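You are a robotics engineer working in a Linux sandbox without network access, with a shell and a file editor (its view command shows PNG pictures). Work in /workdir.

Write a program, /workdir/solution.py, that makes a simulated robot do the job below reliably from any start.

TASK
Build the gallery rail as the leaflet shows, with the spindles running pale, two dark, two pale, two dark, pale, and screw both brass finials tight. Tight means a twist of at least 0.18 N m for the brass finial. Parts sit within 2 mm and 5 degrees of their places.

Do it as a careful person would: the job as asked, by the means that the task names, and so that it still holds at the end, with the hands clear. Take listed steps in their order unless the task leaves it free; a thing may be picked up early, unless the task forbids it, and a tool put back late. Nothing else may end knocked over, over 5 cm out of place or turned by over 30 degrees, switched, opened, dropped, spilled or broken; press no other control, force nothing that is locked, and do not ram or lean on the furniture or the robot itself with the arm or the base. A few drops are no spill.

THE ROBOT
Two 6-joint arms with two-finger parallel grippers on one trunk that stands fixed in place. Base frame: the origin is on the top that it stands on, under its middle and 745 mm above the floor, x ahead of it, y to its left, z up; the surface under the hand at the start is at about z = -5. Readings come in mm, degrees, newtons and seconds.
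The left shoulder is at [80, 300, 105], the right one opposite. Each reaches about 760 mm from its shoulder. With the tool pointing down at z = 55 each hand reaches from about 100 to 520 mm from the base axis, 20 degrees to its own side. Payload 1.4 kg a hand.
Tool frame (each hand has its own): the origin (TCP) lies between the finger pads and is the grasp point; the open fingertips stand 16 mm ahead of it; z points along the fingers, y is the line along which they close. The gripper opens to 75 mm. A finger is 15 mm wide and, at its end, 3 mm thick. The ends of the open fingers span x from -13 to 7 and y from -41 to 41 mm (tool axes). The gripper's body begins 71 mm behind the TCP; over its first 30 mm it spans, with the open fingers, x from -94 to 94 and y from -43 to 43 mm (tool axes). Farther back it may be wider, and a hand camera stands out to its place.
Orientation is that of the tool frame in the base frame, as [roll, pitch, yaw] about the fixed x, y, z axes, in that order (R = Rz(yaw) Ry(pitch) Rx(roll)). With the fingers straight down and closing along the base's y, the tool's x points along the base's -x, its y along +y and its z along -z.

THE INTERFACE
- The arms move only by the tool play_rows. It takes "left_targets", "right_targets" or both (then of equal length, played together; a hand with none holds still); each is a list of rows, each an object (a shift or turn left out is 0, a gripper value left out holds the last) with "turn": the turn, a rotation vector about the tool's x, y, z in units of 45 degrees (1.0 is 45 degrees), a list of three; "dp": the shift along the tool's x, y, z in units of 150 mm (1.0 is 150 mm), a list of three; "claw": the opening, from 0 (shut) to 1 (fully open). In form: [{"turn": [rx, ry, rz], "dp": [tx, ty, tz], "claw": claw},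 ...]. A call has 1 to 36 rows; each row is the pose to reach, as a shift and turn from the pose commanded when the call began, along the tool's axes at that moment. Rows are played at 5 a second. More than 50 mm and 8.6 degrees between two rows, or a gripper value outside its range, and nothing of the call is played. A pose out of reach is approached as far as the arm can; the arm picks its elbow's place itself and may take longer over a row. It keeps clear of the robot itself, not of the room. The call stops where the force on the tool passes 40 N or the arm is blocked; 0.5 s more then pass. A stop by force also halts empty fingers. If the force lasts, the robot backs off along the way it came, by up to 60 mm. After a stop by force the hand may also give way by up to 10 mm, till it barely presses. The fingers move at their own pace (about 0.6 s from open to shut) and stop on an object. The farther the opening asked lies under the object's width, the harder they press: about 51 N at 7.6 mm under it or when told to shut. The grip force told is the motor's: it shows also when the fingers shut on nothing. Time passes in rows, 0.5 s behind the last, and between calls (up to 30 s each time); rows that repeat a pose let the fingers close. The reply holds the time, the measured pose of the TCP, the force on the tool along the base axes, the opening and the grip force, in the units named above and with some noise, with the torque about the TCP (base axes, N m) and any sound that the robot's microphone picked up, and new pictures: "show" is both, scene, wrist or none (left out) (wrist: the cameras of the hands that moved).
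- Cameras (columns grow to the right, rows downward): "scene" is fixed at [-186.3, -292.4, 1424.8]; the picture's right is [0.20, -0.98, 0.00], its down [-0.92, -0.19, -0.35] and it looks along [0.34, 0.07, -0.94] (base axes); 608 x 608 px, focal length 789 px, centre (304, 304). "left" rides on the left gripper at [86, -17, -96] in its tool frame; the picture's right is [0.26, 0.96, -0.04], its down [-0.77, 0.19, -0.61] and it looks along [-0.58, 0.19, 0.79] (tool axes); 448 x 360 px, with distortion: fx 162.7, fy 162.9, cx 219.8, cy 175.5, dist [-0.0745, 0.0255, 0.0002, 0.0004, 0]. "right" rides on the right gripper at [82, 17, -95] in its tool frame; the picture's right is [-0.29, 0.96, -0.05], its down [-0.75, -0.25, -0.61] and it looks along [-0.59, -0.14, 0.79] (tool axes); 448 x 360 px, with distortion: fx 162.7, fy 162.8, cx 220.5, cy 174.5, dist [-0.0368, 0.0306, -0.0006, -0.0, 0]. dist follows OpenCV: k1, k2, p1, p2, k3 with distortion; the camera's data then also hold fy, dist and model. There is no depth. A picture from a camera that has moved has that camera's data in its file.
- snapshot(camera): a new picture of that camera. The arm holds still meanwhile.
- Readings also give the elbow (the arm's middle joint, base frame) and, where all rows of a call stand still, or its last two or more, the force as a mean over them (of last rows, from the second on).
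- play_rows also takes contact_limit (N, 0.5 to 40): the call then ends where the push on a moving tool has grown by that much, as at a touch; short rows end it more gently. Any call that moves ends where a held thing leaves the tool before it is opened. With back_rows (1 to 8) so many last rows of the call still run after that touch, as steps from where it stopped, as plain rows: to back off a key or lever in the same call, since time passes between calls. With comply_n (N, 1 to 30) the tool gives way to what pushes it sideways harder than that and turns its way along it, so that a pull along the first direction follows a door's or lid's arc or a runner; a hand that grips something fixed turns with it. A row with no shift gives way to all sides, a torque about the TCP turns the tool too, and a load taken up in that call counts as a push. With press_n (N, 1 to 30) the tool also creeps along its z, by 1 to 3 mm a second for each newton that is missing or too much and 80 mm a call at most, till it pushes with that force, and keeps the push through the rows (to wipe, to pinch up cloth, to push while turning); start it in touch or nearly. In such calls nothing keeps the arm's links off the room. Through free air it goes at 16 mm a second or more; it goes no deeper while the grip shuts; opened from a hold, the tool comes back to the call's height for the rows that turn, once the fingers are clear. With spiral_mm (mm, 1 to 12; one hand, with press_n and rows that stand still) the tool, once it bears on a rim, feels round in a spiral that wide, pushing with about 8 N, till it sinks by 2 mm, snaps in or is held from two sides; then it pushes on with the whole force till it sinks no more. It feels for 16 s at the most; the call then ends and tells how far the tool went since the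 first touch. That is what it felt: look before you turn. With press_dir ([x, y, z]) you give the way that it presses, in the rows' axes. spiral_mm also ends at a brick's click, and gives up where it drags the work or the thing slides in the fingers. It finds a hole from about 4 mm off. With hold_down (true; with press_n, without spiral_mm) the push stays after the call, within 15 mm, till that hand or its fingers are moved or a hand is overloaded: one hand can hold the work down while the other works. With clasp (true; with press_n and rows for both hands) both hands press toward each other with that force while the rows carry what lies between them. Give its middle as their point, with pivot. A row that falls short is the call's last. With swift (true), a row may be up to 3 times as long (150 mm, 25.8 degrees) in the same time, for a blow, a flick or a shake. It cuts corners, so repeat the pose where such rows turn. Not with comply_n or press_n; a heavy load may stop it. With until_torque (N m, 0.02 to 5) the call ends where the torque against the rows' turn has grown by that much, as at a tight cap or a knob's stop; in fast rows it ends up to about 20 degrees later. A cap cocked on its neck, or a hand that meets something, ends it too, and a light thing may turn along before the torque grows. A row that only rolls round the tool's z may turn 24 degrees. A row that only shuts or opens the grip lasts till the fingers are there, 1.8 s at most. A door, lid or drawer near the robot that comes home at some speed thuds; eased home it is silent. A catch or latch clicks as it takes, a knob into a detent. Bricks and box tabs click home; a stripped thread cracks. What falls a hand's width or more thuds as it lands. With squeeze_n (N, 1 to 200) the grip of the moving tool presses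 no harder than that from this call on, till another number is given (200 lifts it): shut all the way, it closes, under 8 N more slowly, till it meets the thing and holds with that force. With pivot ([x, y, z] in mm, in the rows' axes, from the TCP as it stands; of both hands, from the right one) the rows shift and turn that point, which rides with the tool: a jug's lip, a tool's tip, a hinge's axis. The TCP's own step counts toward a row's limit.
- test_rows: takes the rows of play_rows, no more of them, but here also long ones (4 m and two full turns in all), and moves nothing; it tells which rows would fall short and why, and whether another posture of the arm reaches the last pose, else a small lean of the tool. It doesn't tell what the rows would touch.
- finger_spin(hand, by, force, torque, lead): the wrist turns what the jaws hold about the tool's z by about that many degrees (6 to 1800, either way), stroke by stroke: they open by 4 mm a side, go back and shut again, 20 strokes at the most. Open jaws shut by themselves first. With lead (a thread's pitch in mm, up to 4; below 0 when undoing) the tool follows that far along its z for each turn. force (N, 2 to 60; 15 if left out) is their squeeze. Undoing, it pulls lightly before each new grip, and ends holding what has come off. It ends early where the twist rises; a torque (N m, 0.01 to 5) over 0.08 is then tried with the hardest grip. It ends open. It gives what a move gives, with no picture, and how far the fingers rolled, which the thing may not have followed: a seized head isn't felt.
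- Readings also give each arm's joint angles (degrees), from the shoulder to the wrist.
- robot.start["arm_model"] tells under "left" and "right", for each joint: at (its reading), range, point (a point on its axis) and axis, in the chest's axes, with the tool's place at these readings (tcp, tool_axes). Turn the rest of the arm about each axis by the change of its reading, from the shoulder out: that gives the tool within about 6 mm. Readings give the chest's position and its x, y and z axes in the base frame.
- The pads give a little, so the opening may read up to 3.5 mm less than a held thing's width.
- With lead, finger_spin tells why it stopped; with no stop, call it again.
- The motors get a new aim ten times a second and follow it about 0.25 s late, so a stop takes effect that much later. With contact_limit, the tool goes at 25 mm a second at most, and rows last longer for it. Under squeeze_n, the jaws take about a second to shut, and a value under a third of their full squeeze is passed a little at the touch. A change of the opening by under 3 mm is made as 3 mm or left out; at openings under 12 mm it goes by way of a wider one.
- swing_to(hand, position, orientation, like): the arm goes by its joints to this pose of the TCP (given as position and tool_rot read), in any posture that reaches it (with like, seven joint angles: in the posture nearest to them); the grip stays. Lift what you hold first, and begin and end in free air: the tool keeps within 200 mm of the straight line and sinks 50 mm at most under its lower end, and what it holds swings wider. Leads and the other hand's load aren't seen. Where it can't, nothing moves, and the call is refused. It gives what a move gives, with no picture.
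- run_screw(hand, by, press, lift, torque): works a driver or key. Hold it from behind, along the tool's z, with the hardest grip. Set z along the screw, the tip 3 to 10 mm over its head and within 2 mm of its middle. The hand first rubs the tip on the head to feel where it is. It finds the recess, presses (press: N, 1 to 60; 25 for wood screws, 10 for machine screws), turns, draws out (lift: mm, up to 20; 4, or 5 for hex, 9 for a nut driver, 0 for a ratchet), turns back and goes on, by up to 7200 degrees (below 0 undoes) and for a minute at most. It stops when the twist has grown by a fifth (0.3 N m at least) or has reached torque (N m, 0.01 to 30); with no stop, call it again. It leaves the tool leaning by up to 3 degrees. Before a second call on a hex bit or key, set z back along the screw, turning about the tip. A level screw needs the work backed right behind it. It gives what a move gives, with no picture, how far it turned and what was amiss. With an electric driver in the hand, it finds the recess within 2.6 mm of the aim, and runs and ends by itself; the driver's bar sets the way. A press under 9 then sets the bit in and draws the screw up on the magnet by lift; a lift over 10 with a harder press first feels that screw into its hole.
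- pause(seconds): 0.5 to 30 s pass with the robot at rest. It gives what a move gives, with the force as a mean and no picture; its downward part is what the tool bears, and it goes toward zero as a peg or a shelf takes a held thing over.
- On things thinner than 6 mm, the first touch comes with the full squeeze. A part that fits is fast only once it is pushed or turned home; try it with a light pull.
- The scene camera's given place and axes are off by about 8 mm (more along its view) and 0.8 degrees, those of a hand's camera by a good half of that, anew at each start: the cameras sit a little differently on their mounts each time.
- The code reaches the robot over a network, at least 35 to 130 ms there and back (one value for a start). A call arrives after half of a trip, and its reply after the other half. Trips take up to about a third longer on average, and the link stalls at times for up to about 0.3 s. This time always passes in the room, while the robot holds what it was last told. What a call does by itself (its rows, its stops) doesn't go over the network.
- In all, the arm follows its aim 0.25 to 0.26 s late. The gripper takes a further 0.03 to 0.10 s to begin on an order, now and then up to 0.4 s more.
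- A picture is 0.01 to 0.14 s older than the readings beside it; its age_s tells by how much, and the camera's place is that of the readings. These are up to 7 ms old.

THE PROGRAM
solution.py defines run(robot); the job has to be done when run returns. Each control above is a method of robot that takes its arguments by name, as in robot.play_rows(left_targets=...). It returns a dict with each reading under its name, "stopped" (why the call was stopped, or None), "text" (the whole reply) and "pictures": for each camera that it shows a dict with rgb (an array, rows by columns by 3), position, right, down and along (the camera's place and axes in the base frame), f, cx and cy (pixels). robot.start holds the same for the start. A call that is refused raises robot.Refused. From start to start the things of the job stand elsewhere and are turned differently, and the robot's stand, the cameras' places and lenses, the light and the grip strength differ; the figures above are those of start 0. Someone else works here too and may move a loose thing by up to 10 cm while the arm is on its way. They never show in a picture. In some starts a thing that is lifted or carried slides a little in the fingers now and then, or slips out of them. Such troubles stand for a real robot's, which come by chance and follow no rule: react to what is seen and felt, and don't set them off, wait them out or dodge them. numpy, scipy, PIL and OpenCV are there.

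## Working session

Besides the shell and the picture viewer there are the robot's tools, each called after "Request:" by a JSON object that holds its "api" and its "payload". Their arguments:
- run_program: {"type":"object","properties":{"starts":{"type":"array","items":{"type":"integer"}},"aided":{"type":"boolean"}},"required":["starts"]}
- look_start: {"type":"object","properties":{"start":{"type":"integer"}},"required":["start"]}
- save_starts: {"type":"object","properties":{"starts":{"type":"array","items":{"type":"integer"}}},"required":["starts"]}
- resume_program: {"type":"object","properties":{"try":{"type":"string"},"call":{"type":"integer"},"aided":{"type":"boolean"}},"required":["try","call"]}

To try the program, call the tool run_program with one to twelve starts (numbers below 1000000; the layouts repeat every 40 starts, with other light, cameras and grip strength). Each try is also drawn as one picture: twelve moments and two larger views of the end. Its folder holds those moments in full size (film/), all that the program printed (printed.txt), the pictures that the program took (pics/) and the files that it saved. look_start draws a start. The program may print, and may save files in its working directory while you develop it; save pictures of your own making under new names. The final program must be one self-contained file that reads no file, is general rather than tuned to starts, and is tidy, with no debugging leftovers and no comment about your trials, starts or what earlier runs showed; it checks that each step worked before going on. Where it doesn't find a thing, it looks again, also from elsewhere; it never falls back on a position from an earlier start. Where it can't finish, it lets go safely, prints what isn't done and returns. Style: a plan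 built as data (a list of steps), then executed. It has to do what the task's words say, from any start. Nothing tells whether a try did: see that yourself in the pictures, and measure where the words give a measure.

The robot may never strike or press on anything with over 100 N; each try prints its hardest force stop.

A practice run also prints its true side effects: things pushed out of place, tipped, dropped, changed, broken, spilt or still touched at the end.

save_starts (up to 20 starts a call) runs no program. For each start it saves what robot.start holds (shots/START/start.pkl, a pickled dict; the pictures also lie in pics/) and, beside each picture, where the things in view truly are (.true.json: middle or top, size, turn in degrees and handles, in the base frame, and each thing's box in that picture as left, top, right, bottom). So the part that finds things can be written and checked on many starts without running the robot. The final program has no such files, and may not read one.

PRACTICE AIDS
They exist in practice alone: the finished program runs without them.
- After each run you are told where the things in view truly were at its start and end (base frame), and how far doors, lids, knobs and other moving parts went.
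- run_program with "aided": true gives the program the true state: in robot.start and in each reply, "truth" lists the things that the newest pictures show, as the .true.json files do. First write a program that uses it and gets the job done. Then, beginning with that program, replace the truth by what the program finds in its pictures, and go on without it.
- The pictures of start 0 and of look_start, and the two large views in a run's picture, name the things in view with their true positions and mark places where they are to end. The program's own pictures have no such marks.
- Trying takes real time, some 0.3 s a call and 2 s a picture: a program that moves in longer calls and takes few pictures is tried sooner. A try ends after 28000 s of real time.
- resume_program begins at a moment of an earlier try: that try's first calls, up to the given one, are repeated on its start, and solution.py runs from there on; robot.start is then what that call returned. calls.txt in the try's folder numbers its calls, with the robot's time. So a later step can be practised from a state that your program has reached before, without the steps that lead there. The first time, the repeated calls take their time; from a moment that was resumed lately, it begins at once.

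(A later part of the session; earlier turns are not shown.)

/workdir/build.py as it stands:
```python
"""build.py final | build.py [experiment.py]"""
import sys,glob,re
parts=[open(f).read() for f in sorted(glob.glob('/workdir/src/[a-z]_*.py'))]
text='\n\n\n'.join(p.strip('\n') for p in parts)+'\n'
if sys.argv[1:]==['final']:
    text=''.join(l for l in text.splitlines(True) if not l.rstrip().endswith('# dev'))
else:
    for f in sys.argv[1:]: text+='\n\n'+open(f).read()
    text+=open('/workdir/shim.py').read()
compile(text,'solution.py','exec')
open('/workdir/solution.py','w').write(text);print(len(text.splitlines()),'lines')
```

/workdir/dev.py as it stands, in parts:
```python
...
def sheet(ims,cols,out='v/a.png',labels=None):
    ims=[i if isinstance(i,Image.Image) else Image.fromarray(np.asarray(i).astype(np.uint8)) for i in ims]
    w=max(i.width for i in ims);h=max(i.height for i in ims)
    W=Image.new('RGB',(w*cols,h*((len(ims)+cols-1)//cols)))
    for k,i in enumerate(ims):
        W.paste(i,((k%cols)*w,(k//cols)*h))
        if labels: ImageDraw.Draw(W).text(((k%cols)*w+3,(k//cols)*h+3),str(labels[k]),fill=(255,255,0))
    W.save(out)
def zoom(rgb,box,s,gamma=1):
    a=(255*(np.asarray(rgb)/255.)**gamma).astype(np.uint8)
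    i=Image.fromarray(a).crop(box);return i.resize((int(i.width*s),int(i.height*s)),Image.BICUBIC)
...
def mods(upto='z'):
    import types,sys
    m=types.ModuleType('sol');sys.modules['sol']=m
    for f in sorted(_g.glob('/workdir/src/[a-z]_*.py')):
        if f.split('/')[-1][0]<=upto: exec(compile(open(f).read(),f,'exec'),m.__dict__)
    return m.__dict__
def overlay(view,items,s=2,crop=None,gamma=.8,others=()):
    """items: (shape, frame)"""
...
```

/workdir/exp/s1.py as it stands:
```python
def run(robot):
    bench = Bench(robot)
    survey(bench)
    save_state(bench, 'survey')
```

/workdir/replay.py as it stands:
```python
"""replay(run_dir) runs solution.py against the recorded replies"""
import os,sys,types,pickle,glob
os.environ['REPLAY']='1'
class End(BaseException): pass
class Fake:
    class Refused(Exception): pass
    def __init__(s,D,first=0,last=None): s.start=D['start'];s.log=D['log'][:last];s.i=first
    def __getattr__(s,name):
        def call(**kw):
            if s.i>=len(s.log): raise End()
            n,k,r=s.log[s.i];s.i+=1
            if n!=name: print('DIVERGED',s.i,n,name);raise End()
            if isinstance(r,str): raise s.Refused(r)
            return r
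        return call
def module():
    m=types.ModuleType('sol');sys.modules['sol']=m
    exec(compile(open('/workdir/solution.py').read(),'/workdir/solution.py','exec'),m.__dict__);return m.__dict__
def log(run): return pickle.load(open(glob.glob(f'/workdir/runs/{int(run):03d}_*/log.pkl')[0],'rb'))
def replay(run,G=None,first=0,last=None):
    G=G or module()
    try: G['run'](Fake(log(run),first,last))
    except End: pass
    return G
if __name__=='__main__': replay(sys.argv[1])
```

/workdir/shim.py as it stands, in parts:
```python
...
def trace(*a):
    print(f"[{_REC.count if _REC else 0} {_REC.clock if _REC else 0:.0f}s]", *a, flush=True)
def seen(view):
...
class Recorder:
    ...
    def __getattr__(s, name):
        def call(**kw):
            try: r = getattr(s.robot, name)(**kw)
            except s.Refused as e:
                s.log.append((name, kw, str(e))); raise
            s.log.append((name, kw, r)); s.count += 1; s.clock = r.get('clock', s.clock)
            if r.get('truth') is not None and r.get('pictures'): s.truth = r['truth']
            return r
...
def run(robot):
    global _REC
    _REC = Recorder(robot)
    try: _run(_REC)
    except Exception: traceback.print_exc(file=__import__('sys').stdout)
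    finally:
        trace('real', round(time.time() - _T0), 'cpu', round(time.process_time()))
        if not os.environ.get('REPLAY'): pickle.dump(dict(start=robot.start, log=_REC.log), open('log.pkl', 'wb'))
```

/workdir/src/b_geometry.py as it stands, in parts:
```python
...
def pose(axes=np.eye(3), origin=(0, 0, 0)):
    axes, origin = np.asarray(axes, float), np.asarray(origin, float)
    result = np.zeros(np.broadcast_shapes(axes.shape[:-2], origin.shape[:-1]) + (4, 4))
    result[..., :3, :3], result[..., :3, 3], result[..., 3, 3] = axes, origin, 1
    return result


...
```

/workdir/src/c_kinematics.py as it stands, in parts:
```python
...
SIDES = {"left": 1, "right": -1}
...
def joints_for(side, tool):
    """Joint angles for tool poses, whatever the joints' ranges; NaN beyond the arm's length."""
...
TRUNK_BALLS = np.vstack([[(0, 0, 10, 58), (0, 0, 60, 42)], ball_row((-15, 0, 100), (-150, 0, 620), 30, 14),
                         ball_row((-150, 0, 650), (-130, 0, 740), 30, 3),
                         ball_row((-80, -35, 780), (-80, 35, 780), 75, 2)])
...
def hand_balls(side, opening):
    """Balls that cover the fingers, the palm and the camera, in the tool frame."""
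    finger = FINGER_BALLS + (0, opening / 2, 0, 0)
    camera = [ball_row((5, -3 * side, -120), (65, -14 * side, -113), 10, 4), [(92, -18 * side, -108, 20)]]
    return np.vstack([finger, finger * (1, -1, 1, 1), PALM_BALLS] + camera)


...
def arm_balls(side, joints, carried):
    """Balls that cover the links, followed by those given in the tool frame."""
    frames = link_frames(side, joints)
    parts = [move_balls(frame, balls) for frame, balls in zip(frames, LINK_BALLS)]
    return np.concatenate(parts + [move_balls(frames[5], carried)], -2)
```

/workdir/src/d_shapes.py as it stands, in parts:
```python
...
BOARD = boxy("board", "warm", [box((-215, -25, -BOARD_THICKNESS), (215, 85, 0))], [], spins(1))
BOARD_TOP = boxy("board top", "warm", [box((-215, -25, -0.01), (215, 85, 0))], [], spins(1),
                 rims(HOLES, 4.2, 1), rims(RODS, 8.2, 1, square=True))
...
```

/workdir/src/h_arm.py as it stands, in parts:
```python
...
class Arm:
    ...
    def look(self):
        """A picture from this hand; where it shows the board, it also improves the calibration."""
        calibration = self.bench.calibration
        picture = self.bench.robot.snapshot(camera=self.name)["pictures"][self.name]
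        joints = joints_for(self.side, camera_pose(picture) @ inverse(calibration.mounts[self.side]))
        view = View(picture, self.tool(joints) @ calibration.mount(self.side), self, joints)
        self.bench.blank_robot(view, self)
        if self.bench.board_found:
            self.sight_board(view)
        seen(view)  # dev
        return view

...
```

Request:
{"api": "run_program", "payload": {"starts": [9,2,7,14,22,31], "aided": true}}

```text
start 9: the program ran to its end; ended at 100 s after 45 calls; force stops 0; side effects: none; picture: runs/008_start9/film.png
truly, at the start (base frame, mm): ash spindle middle [418.0, 261.0, 45.0], turned -145.0 degrees; walnut spindle middle [331.0, 249.0, 45.0], turned -55.0 degrees; walnut spindle middle [288.0, 244.0, 45.0], turned -119.0 degrees; ash spindle middle [368.0, 305.0, 45.0], turned 48.0 degrees; ash spindle middle [281.0, 293.0, 45.0], turned 54.0 degrees; walnut spindle middle [412.0, 310.0, 45.0], turned -163.0 degrees; walnut spindle middle [325.0, 299.0, 45.0], turned -108.0 degrees; ash spindle middle [375.0, 255.0, 45.0], turned -154.0 degrees; gallery post middle [278.0, -424.0, 33.0], turned -60.0 degrees; gallery post middle [432.0, -207.0, 33.0], turned -142.0 degrees; top rail middle [214.0, -57.0, 3.0], turned 88.0 degrees; brass finial middle [295.0, -523.0, 8.0], turned -8.0 degrees; brass finial middle [282.0, -363.0, 8.0], turned -25.0 degrees; spindle block middle [350.0, 277.0, 7.0], turned -83.0 degrees; post block middle [488.0, -451.0, 7.0], turned -35.0 degrees; gallery rail leaflet middle [605.0, 42.0, 127.0], turned -86.0 degrees
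truly, at the end (base frame, mm): ash spindle middle [418.0, 261.0, 45.0], turned -145.0 degrees; walnut spindle middle [331.0, 249.0, 45.0], turned -55.0 degrees; walnut spindle middle [288.0, 244.0, 45.0], turned -119.0 degrees; ash spindle middle [368.0, 305.0, 45.0], turned 48.0 degrees; ash spindle middle [281.0, 293.0, 45.0], turned 54.0 degrees; walnut spindle middle [412.0, 310.0, 45.0], turned -163.0 degrees; walnut spindle middle [325.0, 299.0, 45.0], turned -108.0 degrees; ash spindle middle [375.0, 255.0, 45.0], turned -154.0 degrees; gallery post middle [278.0, -424.0, 33.0], turned -60.0 degrees; gallery post middle [432.0, -207.0, 33.0], turned -142.0 degrees; top rail middle [214.0, -57.0, 3.0], turned 88.0 degrees; brass finial middle [295.0, -523.0, 8.0], turned -8.0 degrees; brass finial middle [282.0, -363.0, 8.0], turned -25.0 degrees; spindle block middle [350.0, 277.0, 7.0], turned -83.0 degrees; post block middle [488.0, -451.0, 7.0], turned -35.0 degrees
6 16s]    fit (44, np.float64(0.7))
[16 16s] post 2.95 [ 285.01 -427.81   -2.54] [np.float32(2.95), np.float32(2.92), np.float32(1.91)]
[16 16s]    fit (76, np.float64(0.6))
[16 16s] finial 3.97 [ 283.58 -363.36   -2.54] [np.float32(3.97), np.float32(3.97)]
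[16 16s]    fit (24, np.float64(0.23))
[16 16s] finial 1.95 [ 293.32 -526.52   -2.54] [np.float32(1.95), np.float32(1.81)]
[16 16s]    fit (14, np.float64(0.48))
[18 34s] left board 145 0.68 [ -1.08  -1.35  -1.95   1.98  13.35 -11.53]
[20 40s] left board 152 1.0 [  0.69  -1.11  -0.64  -4.48 -11.26  31.6 ]
[22 44s] left board 93 0.54 [ 2.16 -1.59 -0.52 -1.82 -4.14  9.8 ]
[24 45s] left board 66 0.36 [ 5.27 -0.22  0.95 -0.09 -8.4   5.6 ]
[26 46s] left board 172 0.98 [ 1.44  0.43 -0.26  1.84  3.02  4.89]
[28 53s] left board 104 0.56 [-0.37  0.71 -0.3   2.42 -4.41 -6.66]
[31 62s] right board 76 1.0 [-0.13  0.78  0.01 -9.2   3.31  1.27]
[34 72s] right board 94 1.0 [-0.67  1.01  0.05 -5.99 -1.01  0.72]
[36 78s] right board 204 0.98 [-0.81 -0.3  -1.37  3.64 -2.24  4.02]
[38 84s] right board 168 0.99 [ 0.1   0.26 -0.77  3.45 -0.34 -2.55]
[40 87s] right board 196 1.0 [-0.92 -0.67  0.14  1.1  -2.58 -1.24]
[43 96s] right board 118 1.0 [ 0.28  0.5  -0.86  0.69  1.07 -0.26]
[45 99s] leaflet 7.2 [512.15  32.51  -5.31] [np.float32(7.2)]
[45 99s]    fit (218, np.float64(0.74))
[45 99s] rail 13.79 [212.32 -59.86  -5.31] [np.float32(13.79)]
[45 99s]    fit (311, np.float64(0.57))
[45 99s] spindle block 8.83 [352.51 274.83  -5.31] [np.float32(8.83)]
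[45 99s]    fit (268, np.float64(0.62))
[45 99s] post block 9.5 [ 483.6  -456.19   -5.31] [np.float32(9.5), np.float32(5.09), np.float32(2.38)]
[45 99s]    fit (119, np.float64(0.48))
[45 99s] post 10.74 [ 428.99 -211.77   -5.31] [np.float32(10.74), np.float32(10.11), np.float32(4.7)]
[45 99s]    fit (132, np.float64(0.65))
[45 99s] post 5.32 [ 273.24 -429.39   -5.31] [np.float32(5.32), np.float32(4.71), np.float32(4.71)]
[45 99s]    fit (102, np.float64(0.47))
[45 99s] finial 6.77 [ 280.89 -366.46   -5.31] [np.float32(6.77), np.float32(5.84)]
[45 99s]    fit (30, np.float64(0.24))
[45 99s] finial 3.13 [ 291.15 -526.42   -5.31] [np.float32(3.13), np.float32(2.3)]
[45 99s]    fit (19, np.float64(0.29))
[45 99s] missing [] [328.53 -89.23  22.69 -90.45] [ 1.57 -1.94  2.75 -1.33  1.88 -4.55  0.2  -0.4   1.38 -0.29 -0.09  0.15 -0.27  0.81  2.09] [-0.09 -0.56  0.62  0.33  1.23 -1.82  0.06  0.08 -0.23  0.07  0.68  0.57 -1.13  2.96  6.23]
[45 99s] state survey
[45 99s] real 101 cpu 34

start 2: the program ran to its end; ended at 28 s after 19 calls; force stops 0; side effects: none; picture: runs/008_start2/film.png
truly, at the start (base frame, mm): ash spindle middle [148.0, -4.0, 42.0], turned 6.0 degrees; walnut spindle middle [211.0, -25.0, 42.0], turned -51.0 degrees; walnut spindle middle [249.0, -3.0, 42.0], turned -93.0 degrees; ash spindle middle [135.0, -70.0, 42.0], turned -101.0 degrees; ash spindle middle [186.0, 18.0, 42.0], turned -17.0 degrees; walnut spindle middle [110.0, -27.0, 42.0], turned -21.0 degrees; walnut spindle middle [173.0, -47.0, 42.0], turned 15.0 degrees; ash spindle middle [224.0, 40.0, 42.0], turned -121.0 degrees; gallery post middle [361.0, -380.0, 30.0], turned -122.0 degrees; gallery post middle [413.0, -548.0, 30.0], turned 166.0 degrees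; top rail middle [458.0, -97.0, 0.0], turned -42.0 degrees; brass finial middle [696.0, -602.0, 5.0], turned 174.0 degrees; brass finial middle [494.0, -411.0, 5.0], turned -43.0 degrees; post block middle [676.0, -402.0, 4.0], turned -107.0 degrees; gallery rail leaflet middle [580.0, -19.0, 124.0], turned -46.0 degrees; spindle block middle [179.0, -15.0, 4.0], turned -60.0 degrees
truly, at the end (base frame, mm): ash spindle middle [148.0, -4.0, 42.0], turned 6.0 degrees; walnut spindle middle [211.0, -25.0, 42.0], turned -51.0 degrees; walnut spindle middle [249.0, -3.0, 42.0], turned -93.0 degrees; ash spindle middle [135.0, -70.0, 42.0], turned -101.0 degrees; ash spindle middle [186.0, 18.0, 42.0], turned -17.0 degrees; walnut spindle middle [110.0, -27.0, 42.0], turned -21.0 degrees; walnut spindle middle [173.0, -47.0, 42.0], turned 15.0 degrees; ash spindle middle [224.0, 40.0, 42.0], turned -121.0 degrees; gallery post middle [361.0, -380.0, 30.0], turned -122.0 degrees; gallery post middle [413.0, -548.0, 30.0], turned 166.0 degrees; top rail middle [458.0, -97.0, 0.0], turned -42.0 degrees; brass finial middle [696.0, -602.0, 5.0], turned 174.0 degrees; brass finial middle [494.0, -411.0, 5.0], turned -43.0 degrees; spindle block middle [179.0, -15.0, 4.0], turned -60.0 degrees
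59.91  48.47 -58.77]
[15 16s] right board 0 0.0 [-0.06  0.11 -0.13  3.59 -4.09 -0.87]
[15 16s] left board 6 0.18 [  -1.99    8.26   -0.48  -70.16  -13.45 -116.72]
[15 16s] left board 0 0.0 [ 0.1  -0.07  0.17  1.01  2.67 -0.06]
[15 16s] left board 18 0.58 [ -18.25   10.46   -2.34  -57.3  -135.6    56.95]
[16 16s] leaflet 1.24 [489.46 355.61  37.82] [np.float32(1.24)]
[16 16s]    fit (35, np.float64(0.12))
[16 16s] rail 0.94 [751.02 576.98  37.82] [np.float32(0.94)]
[16 16s]    fit (24, np.float64(0.51))
[16 16s] spindle block 1.59 [488.66 -56.69  37.82] [np.float32(1.59)]
[16 16s]    fit (18, np.float64(0.16))
[16 16s] post block 2.02 [418.45 395.55  37.82] [np.float32(2.02), np.float32(1.77), np.float32(1.62)]
[16 16s]    fit (61, np.float64(0.39))
[16 16s] post 1.31 [ 338.59 -316.49   37.82] [np.float32(1.31), np.float32(0.98), np.float32(0.96)]
[16 16s]    fit (38, np.float64(0.36))
[16 16s] post 1.0 [339.43 394.96  37.82] [np.float32(1.0), np.float32(0.97), np.float32(0.96)]
[16 16s]    fit (38, np.float64(0.69))
[16 16s] finial 1.74 [ 594.1  -358.77   37.82] [np.float32(1.74), np.float32(1.59)]
[16 16s]    fit (7, np.float64(0.64))
[16 16s] finial 1.65 [286.44 549.56  37.82] [np.float32(1.65), np.float32(1.28)]
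[16 16s]    fit (24, np.float64(0.51))
[19 28s] leaflet 1.31 [461.86 372.94  37.82] [np.float32(1.31)]
[19 28s]    fit (30, np.float64(0.12))
[19 28s] rail 1.19 [807.43 491.13  37.82] [np.float32(1.19)]
[19 28s]    fit (30, np.float64(0.41))
[19 28s] spindle block 1.75 [ 216.88 -152.75   37.82] [np.float32(1.75)]
[19 28s]    fit (50, np.float64(0.6))
[19 28s] post block 1.49 [304.63 633.71  37.82] [np.float32(1.49), np.float32(1.47), np.float32(1.42)]
[19 28s]    fit (58, np.float64(0.45))
[19 28s] post 1.32 [ 341.23 -316.37   37.82] [np.float32(1.32), np.float32(1.31), np.float32(1.31)]
[19 28s]    fit (33, np.float64(0.3))
[19 28s] post 1.34 [372.38 383.38  37.82] [np.float32(1.34), np.float32(1.32), np.float32(1.31)]
[19 28s]    fit (23, np.float64(0.34))
[19 28s] finial 2.02 [423.55 -85.07  37.82] [np.float32(2.02), np.float32(1.74)]
[19 28s]    fit (12, np.float64(0.35))
[19 28s] finial 1.77 [ 600.15 -358.84   37.82] [np.float32(1.77), np.float32(1.75)]
[19 28s]    fit (9, np.float64(0.69))
[19 28s] missing [] [ 936.95 -343.79   65.82   -4.83] [0. 0. 0. 0. 0. 0. 0. 0. 0. 0. 0. 0. 0. 0. 0.] [  0.97 -35.61  14.85 -24.42 -10.92  -2.63  -2.25   4.28  -0.54  -1.27   0.54   0.65 -12.15 -26.22  -0.36]
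[19 28s] state survey
[19 28s] real 52 cpu 19

start 7: the program ran to its end; ended at 35 s after 20 calls; force stops 0; side effects: none; picture: runs/008_start7/film.png
truly, at the start (base frame, mm): ash spindle middle [446.0, 205.0, 46.0], turned 117.0 degrees; walnut spindle middle [490.0, 201.0, 46.0], turned 167.0 degrees; walnut spindle middle [359.0, 214.0, 46.0], turned 174.0 degrees; ash spindle middle [407.0, 260.0, 46.0], turned 5.0 degrees; ash spindle middle [451.0, 255.0, 46.0], turned -13.0 degrees; walnut spindle middle [364.0, 264.0, 46.0], turned 75.0 degrees; walnut spindle middle [403.0, 210.0, 46.0], turned 141.0 degrees; ash spindle middle [495.0, 251.0, 46.0], turned 71.0 degrees; gallery post middle [460.0, -487.0, 8.0], turned 128.0 degrees; gallery post middle [231.0, -380.0, 34.0], turned -146.0 degrees; top rail middle [473.0, -124.0, 4.0], turned -95.0 degrees; brass finial middle [109.0, -465.0, 9.0], turned 120.0 degrees; brass finial middle [216.0, -243.0, 9.0], turned -53.0 degrees; spindle block middle [427.0, 233.0, 8.0], turned -96.0 degrees; post block middle [374.0, -439.0, 8.0], turned -101.0 degrees; gallery rail leaflet middle [622.0, -212.0, 128.0], turned -95.0 degrees
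truly, at the end (base frame, mm): walnut spindle middle [490.0, 201.0, 46.0], turned 167.0 degrees; walnut spindle middle [359.0, 214.0, 46.0], turned 174.0 degrees; walnut spindle middle [364.0, 264.0, 46.0], turned 75.0 degrees; gallery post middle [460.0, -487.0, 8.0], turned 128.0 degrees; gallery post middle [231.0, -380.0, 34.0], turned -146.0 degrees; top rail middle [473.0, -124.0, 4.0], turned -95.0 degrees; brass finial middle [109.0, -465.0, 9.0], turned 120.0 degrees; brass finial middle [216.0, -243.0, 9.0], turned -53.0 degrees; post block middle [374.0, -439.0, 8.0], turned -101.0 degrees; gallery rail leaflet middle [622.0, -212.0, 128.0], turned -95.0 degrees; spindle block middle [427.0, 233.0, 8.0], turned -96.0 degrees
float32(2.56), np.float32(2.08), np.float32(1.89)]
[16 16s]    fit (103, np.float64(0.62))
[16 16s] finial 3.0 [ 433.78 -302.4    -5.24] [np.float32(3.0), np.float32(2.85)]
[16 16s]    fit (36, np.float64(0.35))
[16 16s] finial 3.0 [ 435.34 -273.68   -5.24] [np.float32(3.0), np.float32(2.84)]
[16 16s]    fit (27, np.float64(0.51))
[17 33s] left fell short [-4.89 -2.3   1.22  1.45 -1.98  2.5 ] clock: 33.0
left_position: [238.7, -127.5, 207.1]
left_tool_rot: [141.0, -20.8, 57.4]
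left_contact_force: [-0.6, 2.1, -1.2]
left_torque: [-0.03, 0.03, 0.01]
left_gripper_width: 75.1
left_grasp_force: 0.0
left_joint angles: [84.4, 39.8, 0.0, 46.3, 80.5, 131.7, -50.8]
left_elbow: [78.1, 111.8, 308.1]

[18 34s] left fell short [-4.89 -2.29  1.18  1.48 -1.98  2.5 ] clock: 33.8
left_position: [238.7, -127.5, 207.2]
left_tool_rot: [141.0, -20.8, 57.4]
left_contact_force: [0.9, 1.6, 0.1]
left_torque: [0.02, 0.0, 0.01]
left_gripper_width: 75.1
left_grasp_force: 0.0
left_joint angles: [84.4, 39.8, 0.0, 46.3, 80.5, 131.7, -50.8]
left_elbow: [78.1, 111.8, 308.1]
left
[19 35s] left fell short [-4.89 -2.29  1.18  1.48 -1.98  2.5 ] clock: 34.6
left_position: [238.7, -127.5, 207.2]
left_tool_rot: [141.0, -20.8, 57.4]
left_contact_force: [-0.8, 1.7, -0.3]
left_torque: [-0.03, 0.02, 0.01]
left_gripper_width: 75.1
left_grasp_force: 0.0
left_joint angles: [84.4, 39.8, 0.0, 46.3, 80.5, 131.7, -50.8]
left_elbow: [78.1, 111.8, 308.1]

[20 35s] left fell short [-4.89 -2.29  1.18  1.48 -1.98  2.5 ] clock: 35.4
left_position: [238.7, -127.5, 207.2]
left_tool_rot: [141.0, -20.8, 57.4]
left_contact_force: [0.2, 1.5, 0.1]
left_torque: [-0.04, 0.03, 0.01]
left_gripper_width: 75.1
left_grasp_force: 0.1
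left_joint angles: [84.4, 39.8, 0.0, 46.3, 80.5, 131.7, -50.8]
left_elbow: [78.1, 111.8, 308.1]
le
Traceback (most recent call last):
  File "solution.py", line 1221, in run
    try: _run(_REC)
         ~~~~^^^^^^
  File "solution.py", line 1169, in run
    survey(bench)
    ~~~~~~^^^^^^^
  File "solution.py", line 1159, in survey
    views += calibrate(bench, arm)
             ~~~~~~~~~^^^^^^^^^^^^
  File "solution.py", line 1099, in calibrate
    arm.travel(postures[(novelty - effort(arm.joints, postures) / 40).argmax()])
    ~~~~~~~~~~^^^^^^^^^^^^^^^^^^^^^^^^^^^^^^^^^^^^^^^^^^^^^^^^^^^^^^^^^^^^^^^^^^
  File "solution.py", line 937, in travel
    raise Trouble(f"the {self.name} arm does not get where it should")
<run_path>.Trouble: the left arm does not get where it should
[20 35s] real 42 cpu 12

start 14: the program ran to its end; ended at 58 s after 36 calls; force stops 0; side effects: none; picture: runs/008_start14/film.png
truly, at the start (base frame, mm): ash spindle middle [201.0, 612.0, 47.0], turned -59.0 degrees; walnut spindle middle [328.0, 549.0, 47.0], turned -56.0 degrees; walnut spindle middle [240.0, 558.0, 47.0], turned 129.0 degrees; ash spindle middle [196.0, 562.0, 47.0], turned 87.0 degrees; ash spindle middle [284.0, 553.0, 47.0], turned -176.0 degrees; walnut spindle middle [333.0, 599.0, 47.0], turned 61.0 degrees; walnut spindle middle [289.0, 603.0, 47.0], turned 18.0 degrees; ash spindle middle [245.0, 607.0, 47.0], turned -53.0 degrees; gallery post middle [255.0, 187.0, 35.0], turned -113.0 degrees; gallery post middle [502.0, 24.0, 35.0], turned 168.0 degrees; top rail middle [458.0, 292.0, 4.0], turned -86.0 degrees; brass finial middle [177.0, 287.0, 9.0], turned 28.0 degrees; brass finial middle [146.0, 152.0, 9.0], turned 44.0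 degrees; gallery rail leaflet middle [610.0, 262.0, 129.0], turned -93.0 degrees; post block middle [435.0, -85.0, 8.0], turned -90.0 degrees; spindle block middle [264.0, 580.0, 8.0], turned -96.0 degrees
truly, at the end (base frame, mm): ash spindle middle [201.0, 612.0, 47.0], turned -59.0 degrees; walnut spindle middle [328.0, 549.0, 47.0], turned -56.0 degrees; walnut spindle middle [240.0, 558.0, 47.0], turned 129.0 degrees; ash spindle middle [196.0, 562.0, 47.0], turned 87.0 degrees; ash spindle middle [284.0, 553.0, 47.0], turned -176.0 degrees; walnut spindle middle [333.0, 599.0, 47.0], turned 61.0 degrees; walnut spindle middle [289.0, 603.0, 47.0], turned 18.0 degrees; ash spindle middle [245.0, 607.0, 47.0], turned -53.0 degrees; gallery post middle [255.0, 187.0, 35.0], turned -113.0 degrees; gallery post middle [502.0, 24.0, 35.0], turned 168.0 degrees; top rail middle [458.0, 292.0, 4.0], turned -86.0 degrees; brass finial middle [177.0, 287.0, 9.0], turned 28.0 degrees; brass finial middle [146.0, 152.0, 9.0], turned 44.0 degrees; spindle block middle [264.0, 580.0, 8.0], turned -96.0 degrees; gallery rail leaflet middle [610.0, 262.0, 129.0], turned -93.0 degrees; post block middle [435.0, -85.0, 8.0], turned -90.0 degrees
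9, 12.5, -124.8]
left_contact_force: [0.2, -0.6, 0.1]
left_torque: [-0.01, 0.01, -0.01]
left_gripper_width: 75.0
left_grasp_force: 0.0
left_joint angles: [-54.8, -28.2, 0.0, 111.9, 83.8, 90.0, 0.4]
left_elbow: [0.2, 213.9, 337.8]

[32 54s] right board 14 0.19 [ -3.02   9.15  -3.16  -8.74 -15.79  56.5 ]
[33 56s] right fell short [-10.73   9.8   -9.05 -27.36 -22.21  -5.63] clock: 55.9
left_position: [139.9, 413.8, 180.2]
left_tool_rot: [179.9, 12.0, -125.3]
left_contact_force: [-0.3, -0.5, -0.4]
left_torque: [0.0, 0.03, -0.01]
left_gripper_width: 75.0
left_grasp_force: 0.0
left_joint angles: [-54.8, -28.2, 0.0, 111.9, 84.3, 90.1, -0.1]
left_elbow: [0.2, 213.9, 337.8]

[34 57s] right fell short [-10.71   9.83  -9.07 -27.36 -22.2   -5.6 ] clock: 56.7
left_position: [139.9, 413.8, 180.2]
left_tool_rot: [179.9, 12.0, -125.3]
left_contact_force: [-1.3, -0.7, -1.3]
left_torque: [0.03, -0.19, -0.1]
left_gripper_width: 75.0
left_grasp_force: 0.1
left_joint angles: [-54.8, -28.2, 0.0, 111.9, 84.3, 90.1, -0.1]
left_elbow: [0.2, 213.9, 337.8]
[35 57s] right fell short [-10.71   9.83  -9.07 -27.36 -22.2   -5.6 ] clock: 57.4
left_position: [139.9, 413.8, 180.2]
left_tool_rot: [179.9, 12.0, -125.3]
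left_contact_force: [-0.2, 0.2, -1.1]
left_torque: [0.0, -0.15, -0.08]
left_gripper_width: 75.0
left_grasp_force: 0.2
left_joint angles: [-54.8, -28.2, 0.0, 111.9, 84.3, 90.1, -0.1]
left_elbow: [0.2, 213.9, 337.8]

[36 58s] right fell short [-10.71   9.83  -9.07 -27.36 -22.2   -5.6 ] clock: 58.2
left_position: [139.9, 413.8, 180.2]
left_tool_rot: [179.9, 12.0, -125.3]
left_contact_force: [-1.1, -0.1, -1.4]
left_torque: [0.0, -0.15, -0.12]
left_gripper_width: 75.0
left_grasp_force: 0.1
left_joint angles: [-54.8, -28.2, 0.0, 111.9, 84.3, 90.1, -0.1]
left_elbow: [0.2, 213.9, 337.8]
Traceback (most recent call last):
  File "solution.py", line 1221, in run
    try: _run(_REC)
         ~~~~^^^^^^
  File "solution.py", line 1169, in run
    survey(bench)
    ~~~~~~^^^^^^^
  File "solution.py", line 1159, in survey
    views += calibrate(bench, arm)
             ~~~~~~~~~^^^^^^^^^^^^
  File "solution.py", line 1099, in calibrate
    arm.travel(postures[(novelty - effort(arm.joints, postures) / 40).argmax()])
    ~~~~~~~~~~^^^^^^^^^^^^^^^^^^^^^^^^^^^^^^^^^^^^^^^^^^^^^^^^^^^^^^^^^^^^^^^^^^
  File "solution.py", line 937, in travel
    raise Trouble(f"the {self.name} arm does not get where it should")
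<run_path>.Trouble: the right arm does not get where it should
[36 58s] real 60 cpu 13

start 22: the program ran to its end; ended at 73 s after 42 calls; force stops 0; side effects: none; picture: runs/008_start22/film.png
truly, at the start (base frame, mm): ash spindle middle [283.0, 156.0, 46.0], turned -68.0 degrees; walnut spindle middle [371.0, 147.0, 46.0], turned 1.0 degrees; walnut spindle middle [409.0, 92.0, 46.0], turned 41.0 degrees; ash spindle middle [322.0, 102.0, 46.0], turned 2.0 degrees; ash spindle middle [365.0, 97.0, 46.0], turned 118.0 degrees; walnut spindle middle [414.0, 142.0, 46.0], turned 81.0 degrees; walnut spindle middle [327.0, 151.0, 46.0], turned 122.0 degrees; ash spindle middle [278.0, 107.0, 46.0], turned 175.0 degrees; gallery post middle [240.0, -563.0, 34.0], turned 26.0 degrees; gallery post middle [263.0, -666.0, 34.0], turned 157.0 degrees; top rail middle [430.0, -168.0, 4.0], turned -74.0 degrees; brass finial middle [289.0, -597.0, 9.0], turned 6.0 degrees; brass finial middle [196.0, -415.0, 9.0], turned 173.0 degrees; spindle block middle [346.0, 124.0, 8.0], turned -96.0 degrees; gallery rail leaflet middle [619.0, -204.0, 129.0], turned -87.0 degrees; post block middle [420.0, -614.0, 8.0], turned -49.0 degrees
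truly, at the end (base frame, mm): ash spindle middle [283.0, 156.0, 46.0], turned -68.0 degrees; walnut spindle middle [371.0, 147.0, 46.0], turned 1.0 degrees; walnut spindle middle [409.0, 92.0, 46.0], turned 41.0 degrees; ash spindle middle [322.0, 102.0, 46.0], turned 2.0 degrees; ash spindle middle [365.0, 97.0, 46.0], turned 118.0 degrees; walnut spindle middle [414.0, 142.0, 46.0], turned 81.0 degrees; walnut spindle middle [327.0, 151.0, 46.0], turned 122.0 degrees; ash spindle middle [278.0, 107.0, 46.0], turned 175.0 degrees; gallery post middle [240.0, -563.0, 34.0], turned 26.0 degrees; gallery post middle [263.0, -666.0, 34.0], turned 157.0 degrees; top rail middle [430.0, -168.0, 4.0], turned -74.0 degrees; brass finial middle [196.0, -415.0, 9.0], turned 173.0 degrees; gallery rail leaflet middle [619.0, -204.0, 129.0], turned -87.0 degrees; spindle block middle [346.0, 124.0, 8.0], turned -96.0 degrees
2.74  58.89]
[32 56s] right board 66 0.5 [ -0.61  -1.34   0.21  12.07  -0.89 -32.33]
[34 64s] right board 60 0.71 [  0.48  -0.39   0.05  45.3  -15.86  14.15]
[36 66s] right board 59 0.41 [ -0.9    4.77  -1.58   0.52   4.3  -14.07]
[38 68s] right board 32 0.28 [  2.22   4.07   0.45 -16.78 -11.74  15.06]
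[39 70s] right fell short [ 19.03  -4.92  10.99  -7.17   7.71 -93.54] clock: 70.3
left_position: [143.7, 414.9, 178.2]
left_tool_rot: [-179.6, 12.1, -125.4]
left_contact_force: [0.1, 0.2, 0.1]
left_torque: [0.0, 0.02, -0.01]
left_gripper_width: 74.9
left_grasp_force: 0.1
left_joint angles: [-54.3, -27.8, 0.0, 112.2, 83.5, 89.7, 0.3]
left_elbow: [-0.1, 215.9, 339.2]
ri
[40 71s] right fell short [ 19.03  -4.92  11.01  -7.19   7.71 -93.54] clock: 71.1
left_position: [143.7, 414.9, 178.2]
left_tool_rot: [-179.6, 12.1, -125.4]
left_contact_force: [0.3, 0.5, 0.1]
left_torque: [0.03, -0.01, -0.02]
left_gripper_width: 74.9
left_grasp_force: 0.1
left_joint angles: [-54.3, -27.8, 0.0, 112.2, 83.5, 89.7, 0.3]
left_elbow: [-0.1, 215.9, 339.2]

[41 72s] right fell short [ 19.03  -4.92  11.01  -7.19   7.71 -93.54] clock: 72.0
left_position: [143.7, 414.9, 178.2]
left_tool_rot: [-179.6, 12.1, -125.4]
left_contact_force: [0.9, 0.6, 0.5]
left_torque: [0.04, -0.01, -0.01]
left_gripper_width: 74.9
left_grasp_force: 0.0
left_joint angles: [-54.3, -27.8, 0.0, 112.2, 83.5, 89.7, 0.3]
left_elbow: [-0.1, 215.9, 339.2]

[42 73s] right fell short [ 19.03  -4.92  11.01  -7.19   7.71 -93.54] clock: 72.8
left_position: [143.7, 414.9, 178.2]
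left_tool_rot: [-179.6, 12.1, -125.4]
left_contact_force: [1.2, 0.7, -0.1]
left_torque: [0.04, -0.02, 0.0]
left_gripper_width: 74.9
left_grasp_force: 0.0
left_joint angles: [-54.3, -27.8, 0.0, 112.2, 83.5, 89.7, 0.3]
left_elbow: [-0.1, 215.9, 339.2]
r
Traceback (most recent call last):
  File "solution.py", line 1221, in run
    try: _run(_REC)
         ~~~~^^^^^^
  File "solution.py", line 1169, in run
    survey(bench)
    ~~~~~~^^^^^^^
  File "solution.py", line 1159, in survey
    views += calibrate(bench, arm)
             ~~~~~~~~~^^^^^^^^^^^^
  File "solution.py", line 1099, in calibrate
    arm.travel(postures[(novelty - effort(arm.joints, postures) / 40).argmax()])
    ~~~~~~~~~~^^^^^^^^^^^^^^^^^^^^^^^^^^^^^^^^^^^^^^^^^^^^^^^^^^^^^^^^^^^^^^^^^^
  File "solution.py", line 937, in travel
    raise Trouble(f"the {self.name} arm does not get where it should")
<run_path>.Trouble: the right arm does not get where it should
[42 73s] real 70 cpu 14

start 31: the program ran to its end; ended at 96 s after 43 calls; force stops 0; side effects: none; picture: runs/008_start31/film.png
truly, at the start (base frame, mm): ash spindle middle [231.0, 111.0, 44.0], turned -10.0 degrees; walnut spindle middle [297.0, 225.0, 44.0], turned 156.0 degrees; walnut spindle middle [188.0, 136.0, 44.0], turned 21.0 degrees; ash spindle middle [210.0, 174.0, 44.0], turned -35.0 degrees; ash spindle middle [232.0, 212.0, 44.0], turned 3.0 degrees; walnut spindle middle [275.0, 187.0, 44.0], turned 156.0 degrees; walnut spindle middle [253.0, 149.0, 44.0], turned -48.0 degrees; ash spindle middle [254.0, 250.0, 44.0], turned -20.0 degrees; gallery post middle [419.0, -478.0, 32.0], turned 97.0 degrees; gallery post middle [409.0, -313.0, 32.0], turned -95.0 degrees; top rail middle [467.0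, -103.0, 2.0], turned -43.0 degrees; brass finial middle [376.0, -538.0, 7.0], turned 101.0 degrees; brass finial middle [715.0, -312.0, 7.0], turned -131.0 degrees; spindle block middle [242.0, 180.0, 6.0], turned -30.0 degrees; post block middle [608.0, -412.0, 6.0], turned -27.0 degrees; gallery rail leaflet middle [600.0, -36.0, 126.0], turned -48.0 degrees
truly, at the end (base frame, mm): ash spindle middle [231.0, 111.0, 44.0], turned -10.0 degrees; walnut spindle middle [297.0, 225.0, 44.0], turned 156.0 degrees; walnut spindle middle [188.0, 136.0, 44.0], turned 21.0 degrees; ash spindle middle [210.0, 174.0, 44.0], turned -35.0 degrees; ash spindle middle [232.0, 212.0, 44.0], turned 3.0 degrees; walnut spindle middle [275.0, 187.0, 44.0], turned 156.0 degrees; walnut spindle middle [253.0, 149.0, 44.0], turned -48.0 degrees; ash spindle middle [254.0, 250.0, 44.0], turned -20.0 degrees; gallery post middle [419.0, -478.0, 32.0], turned 97.0 degrees; gallery post middle [409.0, -313.0, 32.0], turned -95.0 degrees; top rail middle [467.0, -103.0, 2.0], turned -43.0 degrees; brass finial middle [376.0, -538.0, 7.0], turned 101.0 degrees; brass finial middle [715.0, -312.0, 7.0], turned -131.0 degrees; spindle block middle [242.0, 180.0, 6.0], turned -30.0 degrees
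6s]    fit (14, np.float64(0.37))
[16 16s] post 1.52 [ 859.6  -541.15   -4.72] [np.float32(1.52), np.float32(1.37), np.float32(1.34)]
[16 16s]    fit (10, np.float64(0.45))
[16 16s] finial 2.15 [ 671.25 -275.71   -4.72] [np.float32(2.15), np.float32(1.98)]
[16 16s]    fit (26, np.float64(0.47))
[16 16s] finial 1.56 [196.73 715.16  -4.72] [np.float32(1.56), np.float32(1.27)]
[16 16s]    fit (9, np.float64(0.53))
[18 32s] left board 183 0.93 [ -6.32  -1.13  -1.04  -0.49 -11.48  -5.67]
[20 37s] left board 143 0.99 [ -1.3    3.37  -0.32 -12.91  -1.7   -5.11]
[22 44s] left board 155 1.0 [ 0.1   0.66  0.05  3.83 -5.08  0.31]
[24 52s] left board 207 1.0 [-0.71 -0.07 -0.25 -0.64  0.28  6.28]
[26 55s] left board 207 0.99 [ 0.05 -0.52  0.27  1.98  2.71  3.84]
[28 60s] left board 202 0.98 [-0.83 -0.5  -0.01  0.53 -1.6   3.6 ]
[31 70s] right board 140 0.73 [-1.   -3.09  2.14 10.47  7.54 -6.31]
[33 72s] right board 92 1.0 [-1.81  0.46  0.34  7.69 -0.75  8.96]
[35 79s] right board 140 1.0 [-0.25 -0.46  0.06  7.81 -5.1  -5.51]
[37 82s] right board 195 0.98 [-1.7  -0.2  -0.51 -7.43 -1.06 -1.45]
[39 88s] right board 92 1.0 [-0.77  0.35  0.09  2.02  2.66  3.12]
[41 91s] right board 204 1.0 [-0.69 -0.11  0.41  3.65 -6.61 -0.93]
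[43 96s] leaflet 6.42 [533.12 -86.67  -5.5 ] [np.float32(6.42)]
[43 96s]    fit (174, np.float64(0.89))
[43 96s] rail 9.93 [471.77 -92.05  -5.5 ] [np.float32(9.93)]
[43 96s]    fit (253, np.float64(0.6))
[43 96s] spindle block 6.39 [241.59 188.7   -5.5 ] [np.float32(6.39)]
[43 96s]    fit (230, np.float64(0.49))
[43 96s] post block 9.63 [ 617.59 -401.8    -5.5 ] [np.float32(9.63), np.float32(3.56), np.float32(1.71)]
[43 96s]    fit (128, np.float64(0.63))
[43 96s] post 11.43 [ 417.53 -306.91   -5.5 ] [np.float32(11.43), np.float32(10.19), np.float32(7.72)]
[43 96s]    fit (111, np.float64(0.56))
[43 96s] post 4.53 [ 718.16 -273.06   -5.5 ] [np.float32(4.53), np.float32(3.76), np.float32(3.57)]
[43 96s]    fit (35, np.float64(0.9))
[43 96s] finial 8.38 [ 725.89 -299.63   -5.5 ] [np.float32(8.38), np.float32(5.8)]
[43 96s]    fit (35, np.float64(0.37))
[43 96s] finial 4.65 [ 884.89 -653.5    -5.5 ] [np.float32(4.65), np.float32(3.59)]
[43 96s]    fit (23, np.float64(0.43))
[43 96s] missing [] [ 360.6  -165.16   22.5   -48.76] [-0.91 -0.23  0.33  1.    1.46 -2.07  0.07 -0.   -0.13  0.02 -0.09  0.05 -0.59  4.27  0.32] [ 1.25  2.64 -0.29 -0.15  0.93  4.65 -0.18 -0.4   0.53 -0.08  0.13  0.33  0.75  0.23 -0.92]
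[43 96s] state survey
[43 96s] real 101 cpu 35
```

```bash
cd /workdir && python3 - <<'E'
s=open('shim.py').read()
s=s.replace('''    print(f"[{_REC.count if _REC else 0} {_REC.clock if _REC else 0:.0f}s]", *a, flush=True)''','''    f = lambda x: round(float(x), 2) if isinstance(x, (float, np.floating)) else [f(y) for y in x] if isinstance(x, (list, tuple)) else x
    line = f"[{_REC.count if _REC else 0} {_REC.clock if _REC else 0:.0f}s] " + " ".join(str(f(x)) for x in a)
    if os.environ.get('REPLAY'): print(line, flush=True)
    else: open('trace.txt', 'a').write(line + "\\n")''')
s=s.replace("    except Exception: traceback.print_exc(file=__import__('sys').stdout)","    except Exception as e: trace(traceback.format_exc()); print('CRASH', repr(e)[:200])")
open('shim.py','w').write(s)
s=open('replay.py').read()
s=s.replace("f'/workdir/runs/{int(run):03d}_*/log.pkl')[0]","f'/workdir/runs/{run}/log.pkl' if 'start' in str(run) else f'/workdir/runs/{int(run):03d}_*/log.pkl')[0]")
open('replay.py','w').write(s)
E
cat > t4.py <<'E'
from dev import *
import replay
globals().update(mods())
def read(r,h): return pose(Rotation.from_euler('xyz',r[h+'_tool_rot'],degrees=True).as_matrix(),r[h+'_position'])
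for run,i in (('008_start7',19),('008_start14',35),('008_start22',41)):
    r=replay.log(run)['log'][i][2]
    print(r['text'][r['text'].find('chest axes'):][:600])
    B={h:arm_balls(s,joints_for(s,read(r,h)),hand_balls(s,75)) for h,s in SIDES.items()}
    for a,b in ((B['left'],B['right']),(B['left'],TRUNK_BALLS),(B['right'],TRUNK_BALLS)):
        d=cdist(a[:,:3],b[:,:3])-a[:,3:]-b[:,3];k=np.unravel_index(d.argmin(),d.shape);print(d.min(),k,a[k[0]],b[k[1]])
ims=[]
for run in ('008_start2','008_start7','008_start14'):
    for n,k,r in replay.log(run)['log'][:14]:
        if n=='snapshot': ims.append(zoom(list(r['pictures'].values())[0]['rgb'],(0,0,448,360),.68))
sheet(ims,6)
E
python3 t4.py
```

```text
chest axes: [[1.0, 0.0, 0.0], [0.0, 1.0, 0.0], [0.0, 0.0, 1.0]]
14.886992683077338 (np.int64(16), np.int64(8)) [ 108.59 -194.78  324.4    40.  ] [   1.43 -214.72  338.36   55.  ]
96.60649922289551 (np.int64(8), np.int64(6)) [ 78.49 111.7  307.65  55.  ] [-56.54   0.   260.    30.  ]
143.58407089356743 (np.int64(8), np.int64(7)) [   1.43 -214.72  338.36   55.  ] [-66.92   0.   300.    30.  ]
chest axes: [[1.0, 0.0, 0.0], [0.0, 1.0, 0.0], [0.0, 0.0, 1.0]]
3.4413990273632535 (np.int64(113), np.int64(16)) [ 89.77 311.53 266.68  20.  ] [136.28 273.99 245.39  40.  ]
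142.64866436353165 (np.int64(8), np.int64(7)) [ -0.37 214.42 337.68  55.  ] [-66.92   0.   300.    30.  ]
67.32906561928846 (np.int64(8), np.int64(5)) [ 92.07 -58.68 245.6   55.  ] [-46.15   0.   220.    30.  ]
chest axes: [[1.0, 0.0, 0.0], [0.0, 1.0, 0.0], [0.0, 0.0, 1.0]]
286.6482180806985 (np.int64(8), np.int64(16)) [ -0.01 216.16 338.54  55.  ] [ 138.74 -135.35  285.24   40.  ]
144.5434411166436 (np.int64(8), np.int64(7)) [ -0.01 216.16 338.54  55.  ] [-66.92   0.   300.    30.  ]
168.2487835976536 (np.int64(16), np.int64(5)) [ 138.74 -135.35  285.24   40.  ] [-46.15   0.   220.    30.  ]
```

View /workdir/v/a.png

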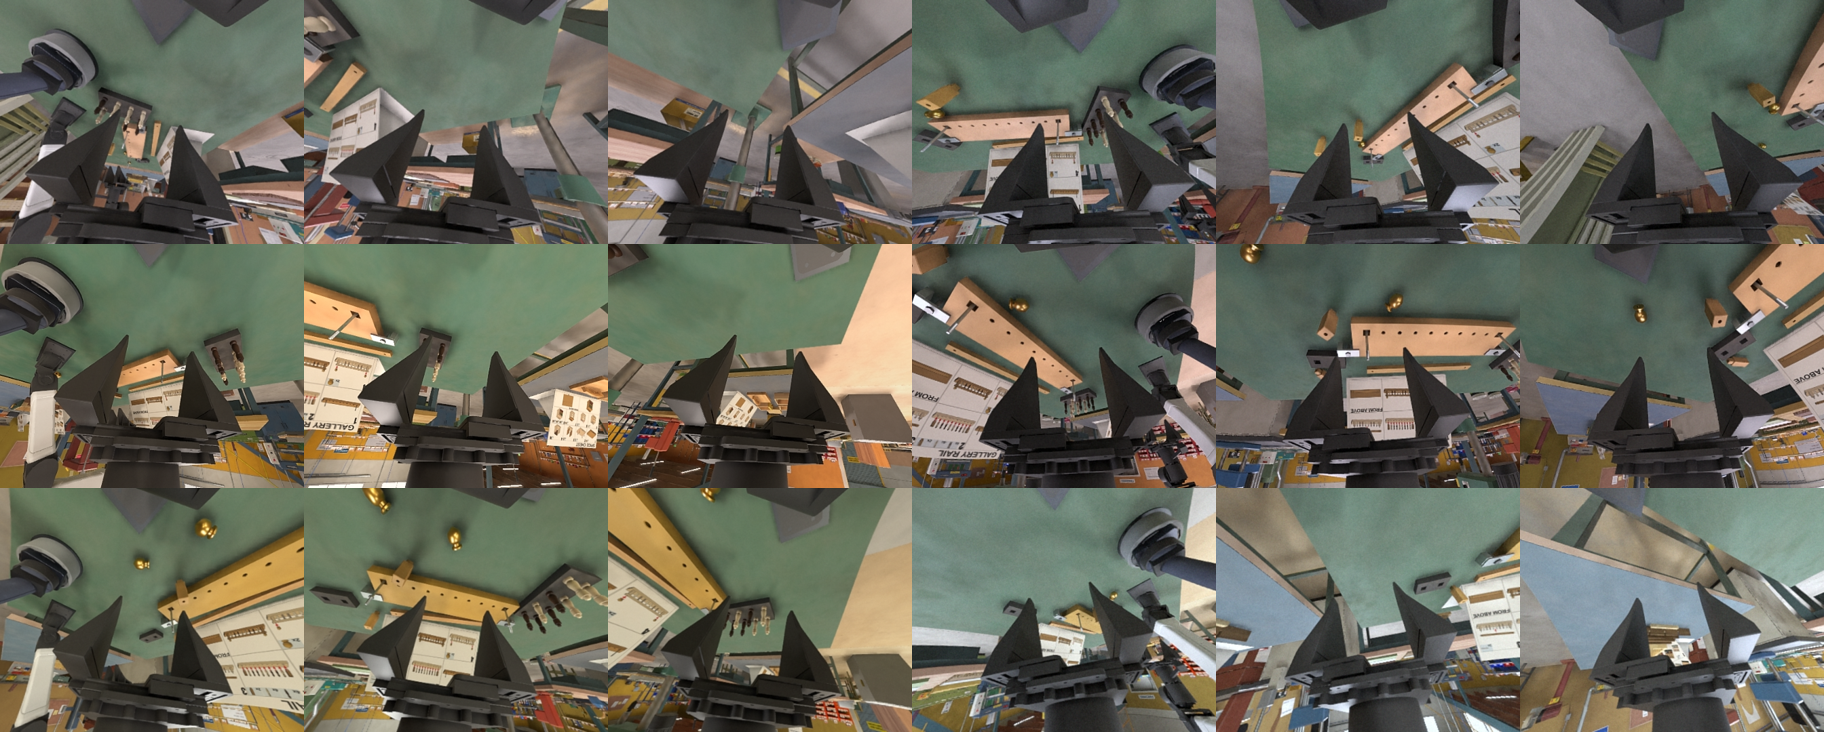

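```bash
cd /workdir && python3 build.py exp/s1.py && cat > t5.py <<'E'
from dev import *
import replay,os,sys
os.environ['KEEP']='1'
ims=[]
for run in sys.argv[1:]:
    G=replay.module();al=G['align']
    def align(view,doubt,covers):
        f=al(view,doubt,covers)
        if view.arm and f.matched>15: 
            im=overlay(view,[(G['BOARD_TOP'],f.frame)],1);ImageDraw.Draw(im).text((5,5),f'{run} {f.matched} {f.share:.2f}',fill=(255,255,0));ims.append(im)
        return f
    G['align']=align
    replay.replay(run,G,last=15)
sheet(ims[:16],4)
E
python3 t5.py 008_start2 008_start7 008_start9 008_start31 | grep -v real
```

```text
1228 lines
[15 16s] board [ 407.38 -261.49    0.    -45.92] 2.12
[15 16s] right board 49 0.78 [  -1.52   31.63   36.2   547.34  267.29 -229.74]
[15 16s] right board 40 0.87 [  2.24   4.7    5.66  59.91  48.47 -58.77]
[15 16s] right board 0 0.0 [-0.06  0.11 -0.13  3.59 -4.09 -0.87]
[15 16s] left board 6 0.18 [  -1.99    8.26   -0.48  -70.16  -13.45 -116.72]
[15 16s] left board 0 0.0 [ 0.1  -0.07  0.17  1.01  2.67 -0.06]
[15 16s] left board 18 0.58 [ -18.25   10.46   -2.34  -57.3  -135.6    56.95]
[15 16s] board [ 305.61 -132.98    0.    -96.03] 3.13
[15 16s] left board 66 1.0 [ 1.31 -0.06  0.32 -6.01 -2.42  9.82]
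[15 16s] left board 53 0.44 [ -4.43  -1.48  -1.54  60.23  80.78 -45.32]
[15 16s] right board 27 0.2 [-27.31  -0.92  -6.34  -3.36 -18.9   65.31]
[15 16s] right board 167 0.84 [-0.16  2.63 -3.92 -9.02 -1.13  7.06]
[15 16s] right board 47 0.98 [ -1.78  -1.27   0.2   10.85  -6.81 -12.73]
[15 16s] left board 0 0.0 [ 0.01  0.   -0.02  0.08  0.01 -0.02]
[15 16s] board [331.17 -88.47   0.   -91.23] 3.11
[15 16s] right board 132 1.0 [ 0.43  0.42 -0.27 -3.43 -0.12  5.57]
[15 16s] right board 173 0.99 [-0.53  1.03  0.05  2.99 -4.56  0.79]
[15 16s] left board 110 0.67 [  3.34   0.78   6.44   8.09  44.36 -39.15]
[15 16s] left board 116 1.0 [ -0.6   -4.81  -2.56  30.15 -20.21  55.27]
[15 16s] right board 10 0.77 [-0.07  0.04 -0.45  0.73  1.8   0.16]
[15 16s] left board 0 0.0 [0. 0. 0. 0. 0. 0.]
[15 16s] board [ 344.58 -171.48    0.    -43.52] 2.25
[15 16s] right board 96 0.56 [ 14.4  -16.83 -14.28 -32.66  36.97 -22.8 ]
[15 16s] right board 55 0.35 [  5.28  12.38   7.86  93.9   28.7  -43.45]
[15 16s] left board 142 0.85 [ 4.46 -1.12 -5.02 14.1   1.72  5.46]
[15 16s] left board 13 0.28 [-1.63 -1.7   0.53 28.59 30.65 15.28]
[15 16s] left board 0 0.0 [ 0.01 -0.03  0.02 -0.15  0.25  0.1 ]
[15 16s] right board 3 0.23 [ -8.47  10.73   6.3   68.27 125.93 -89.23]
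```

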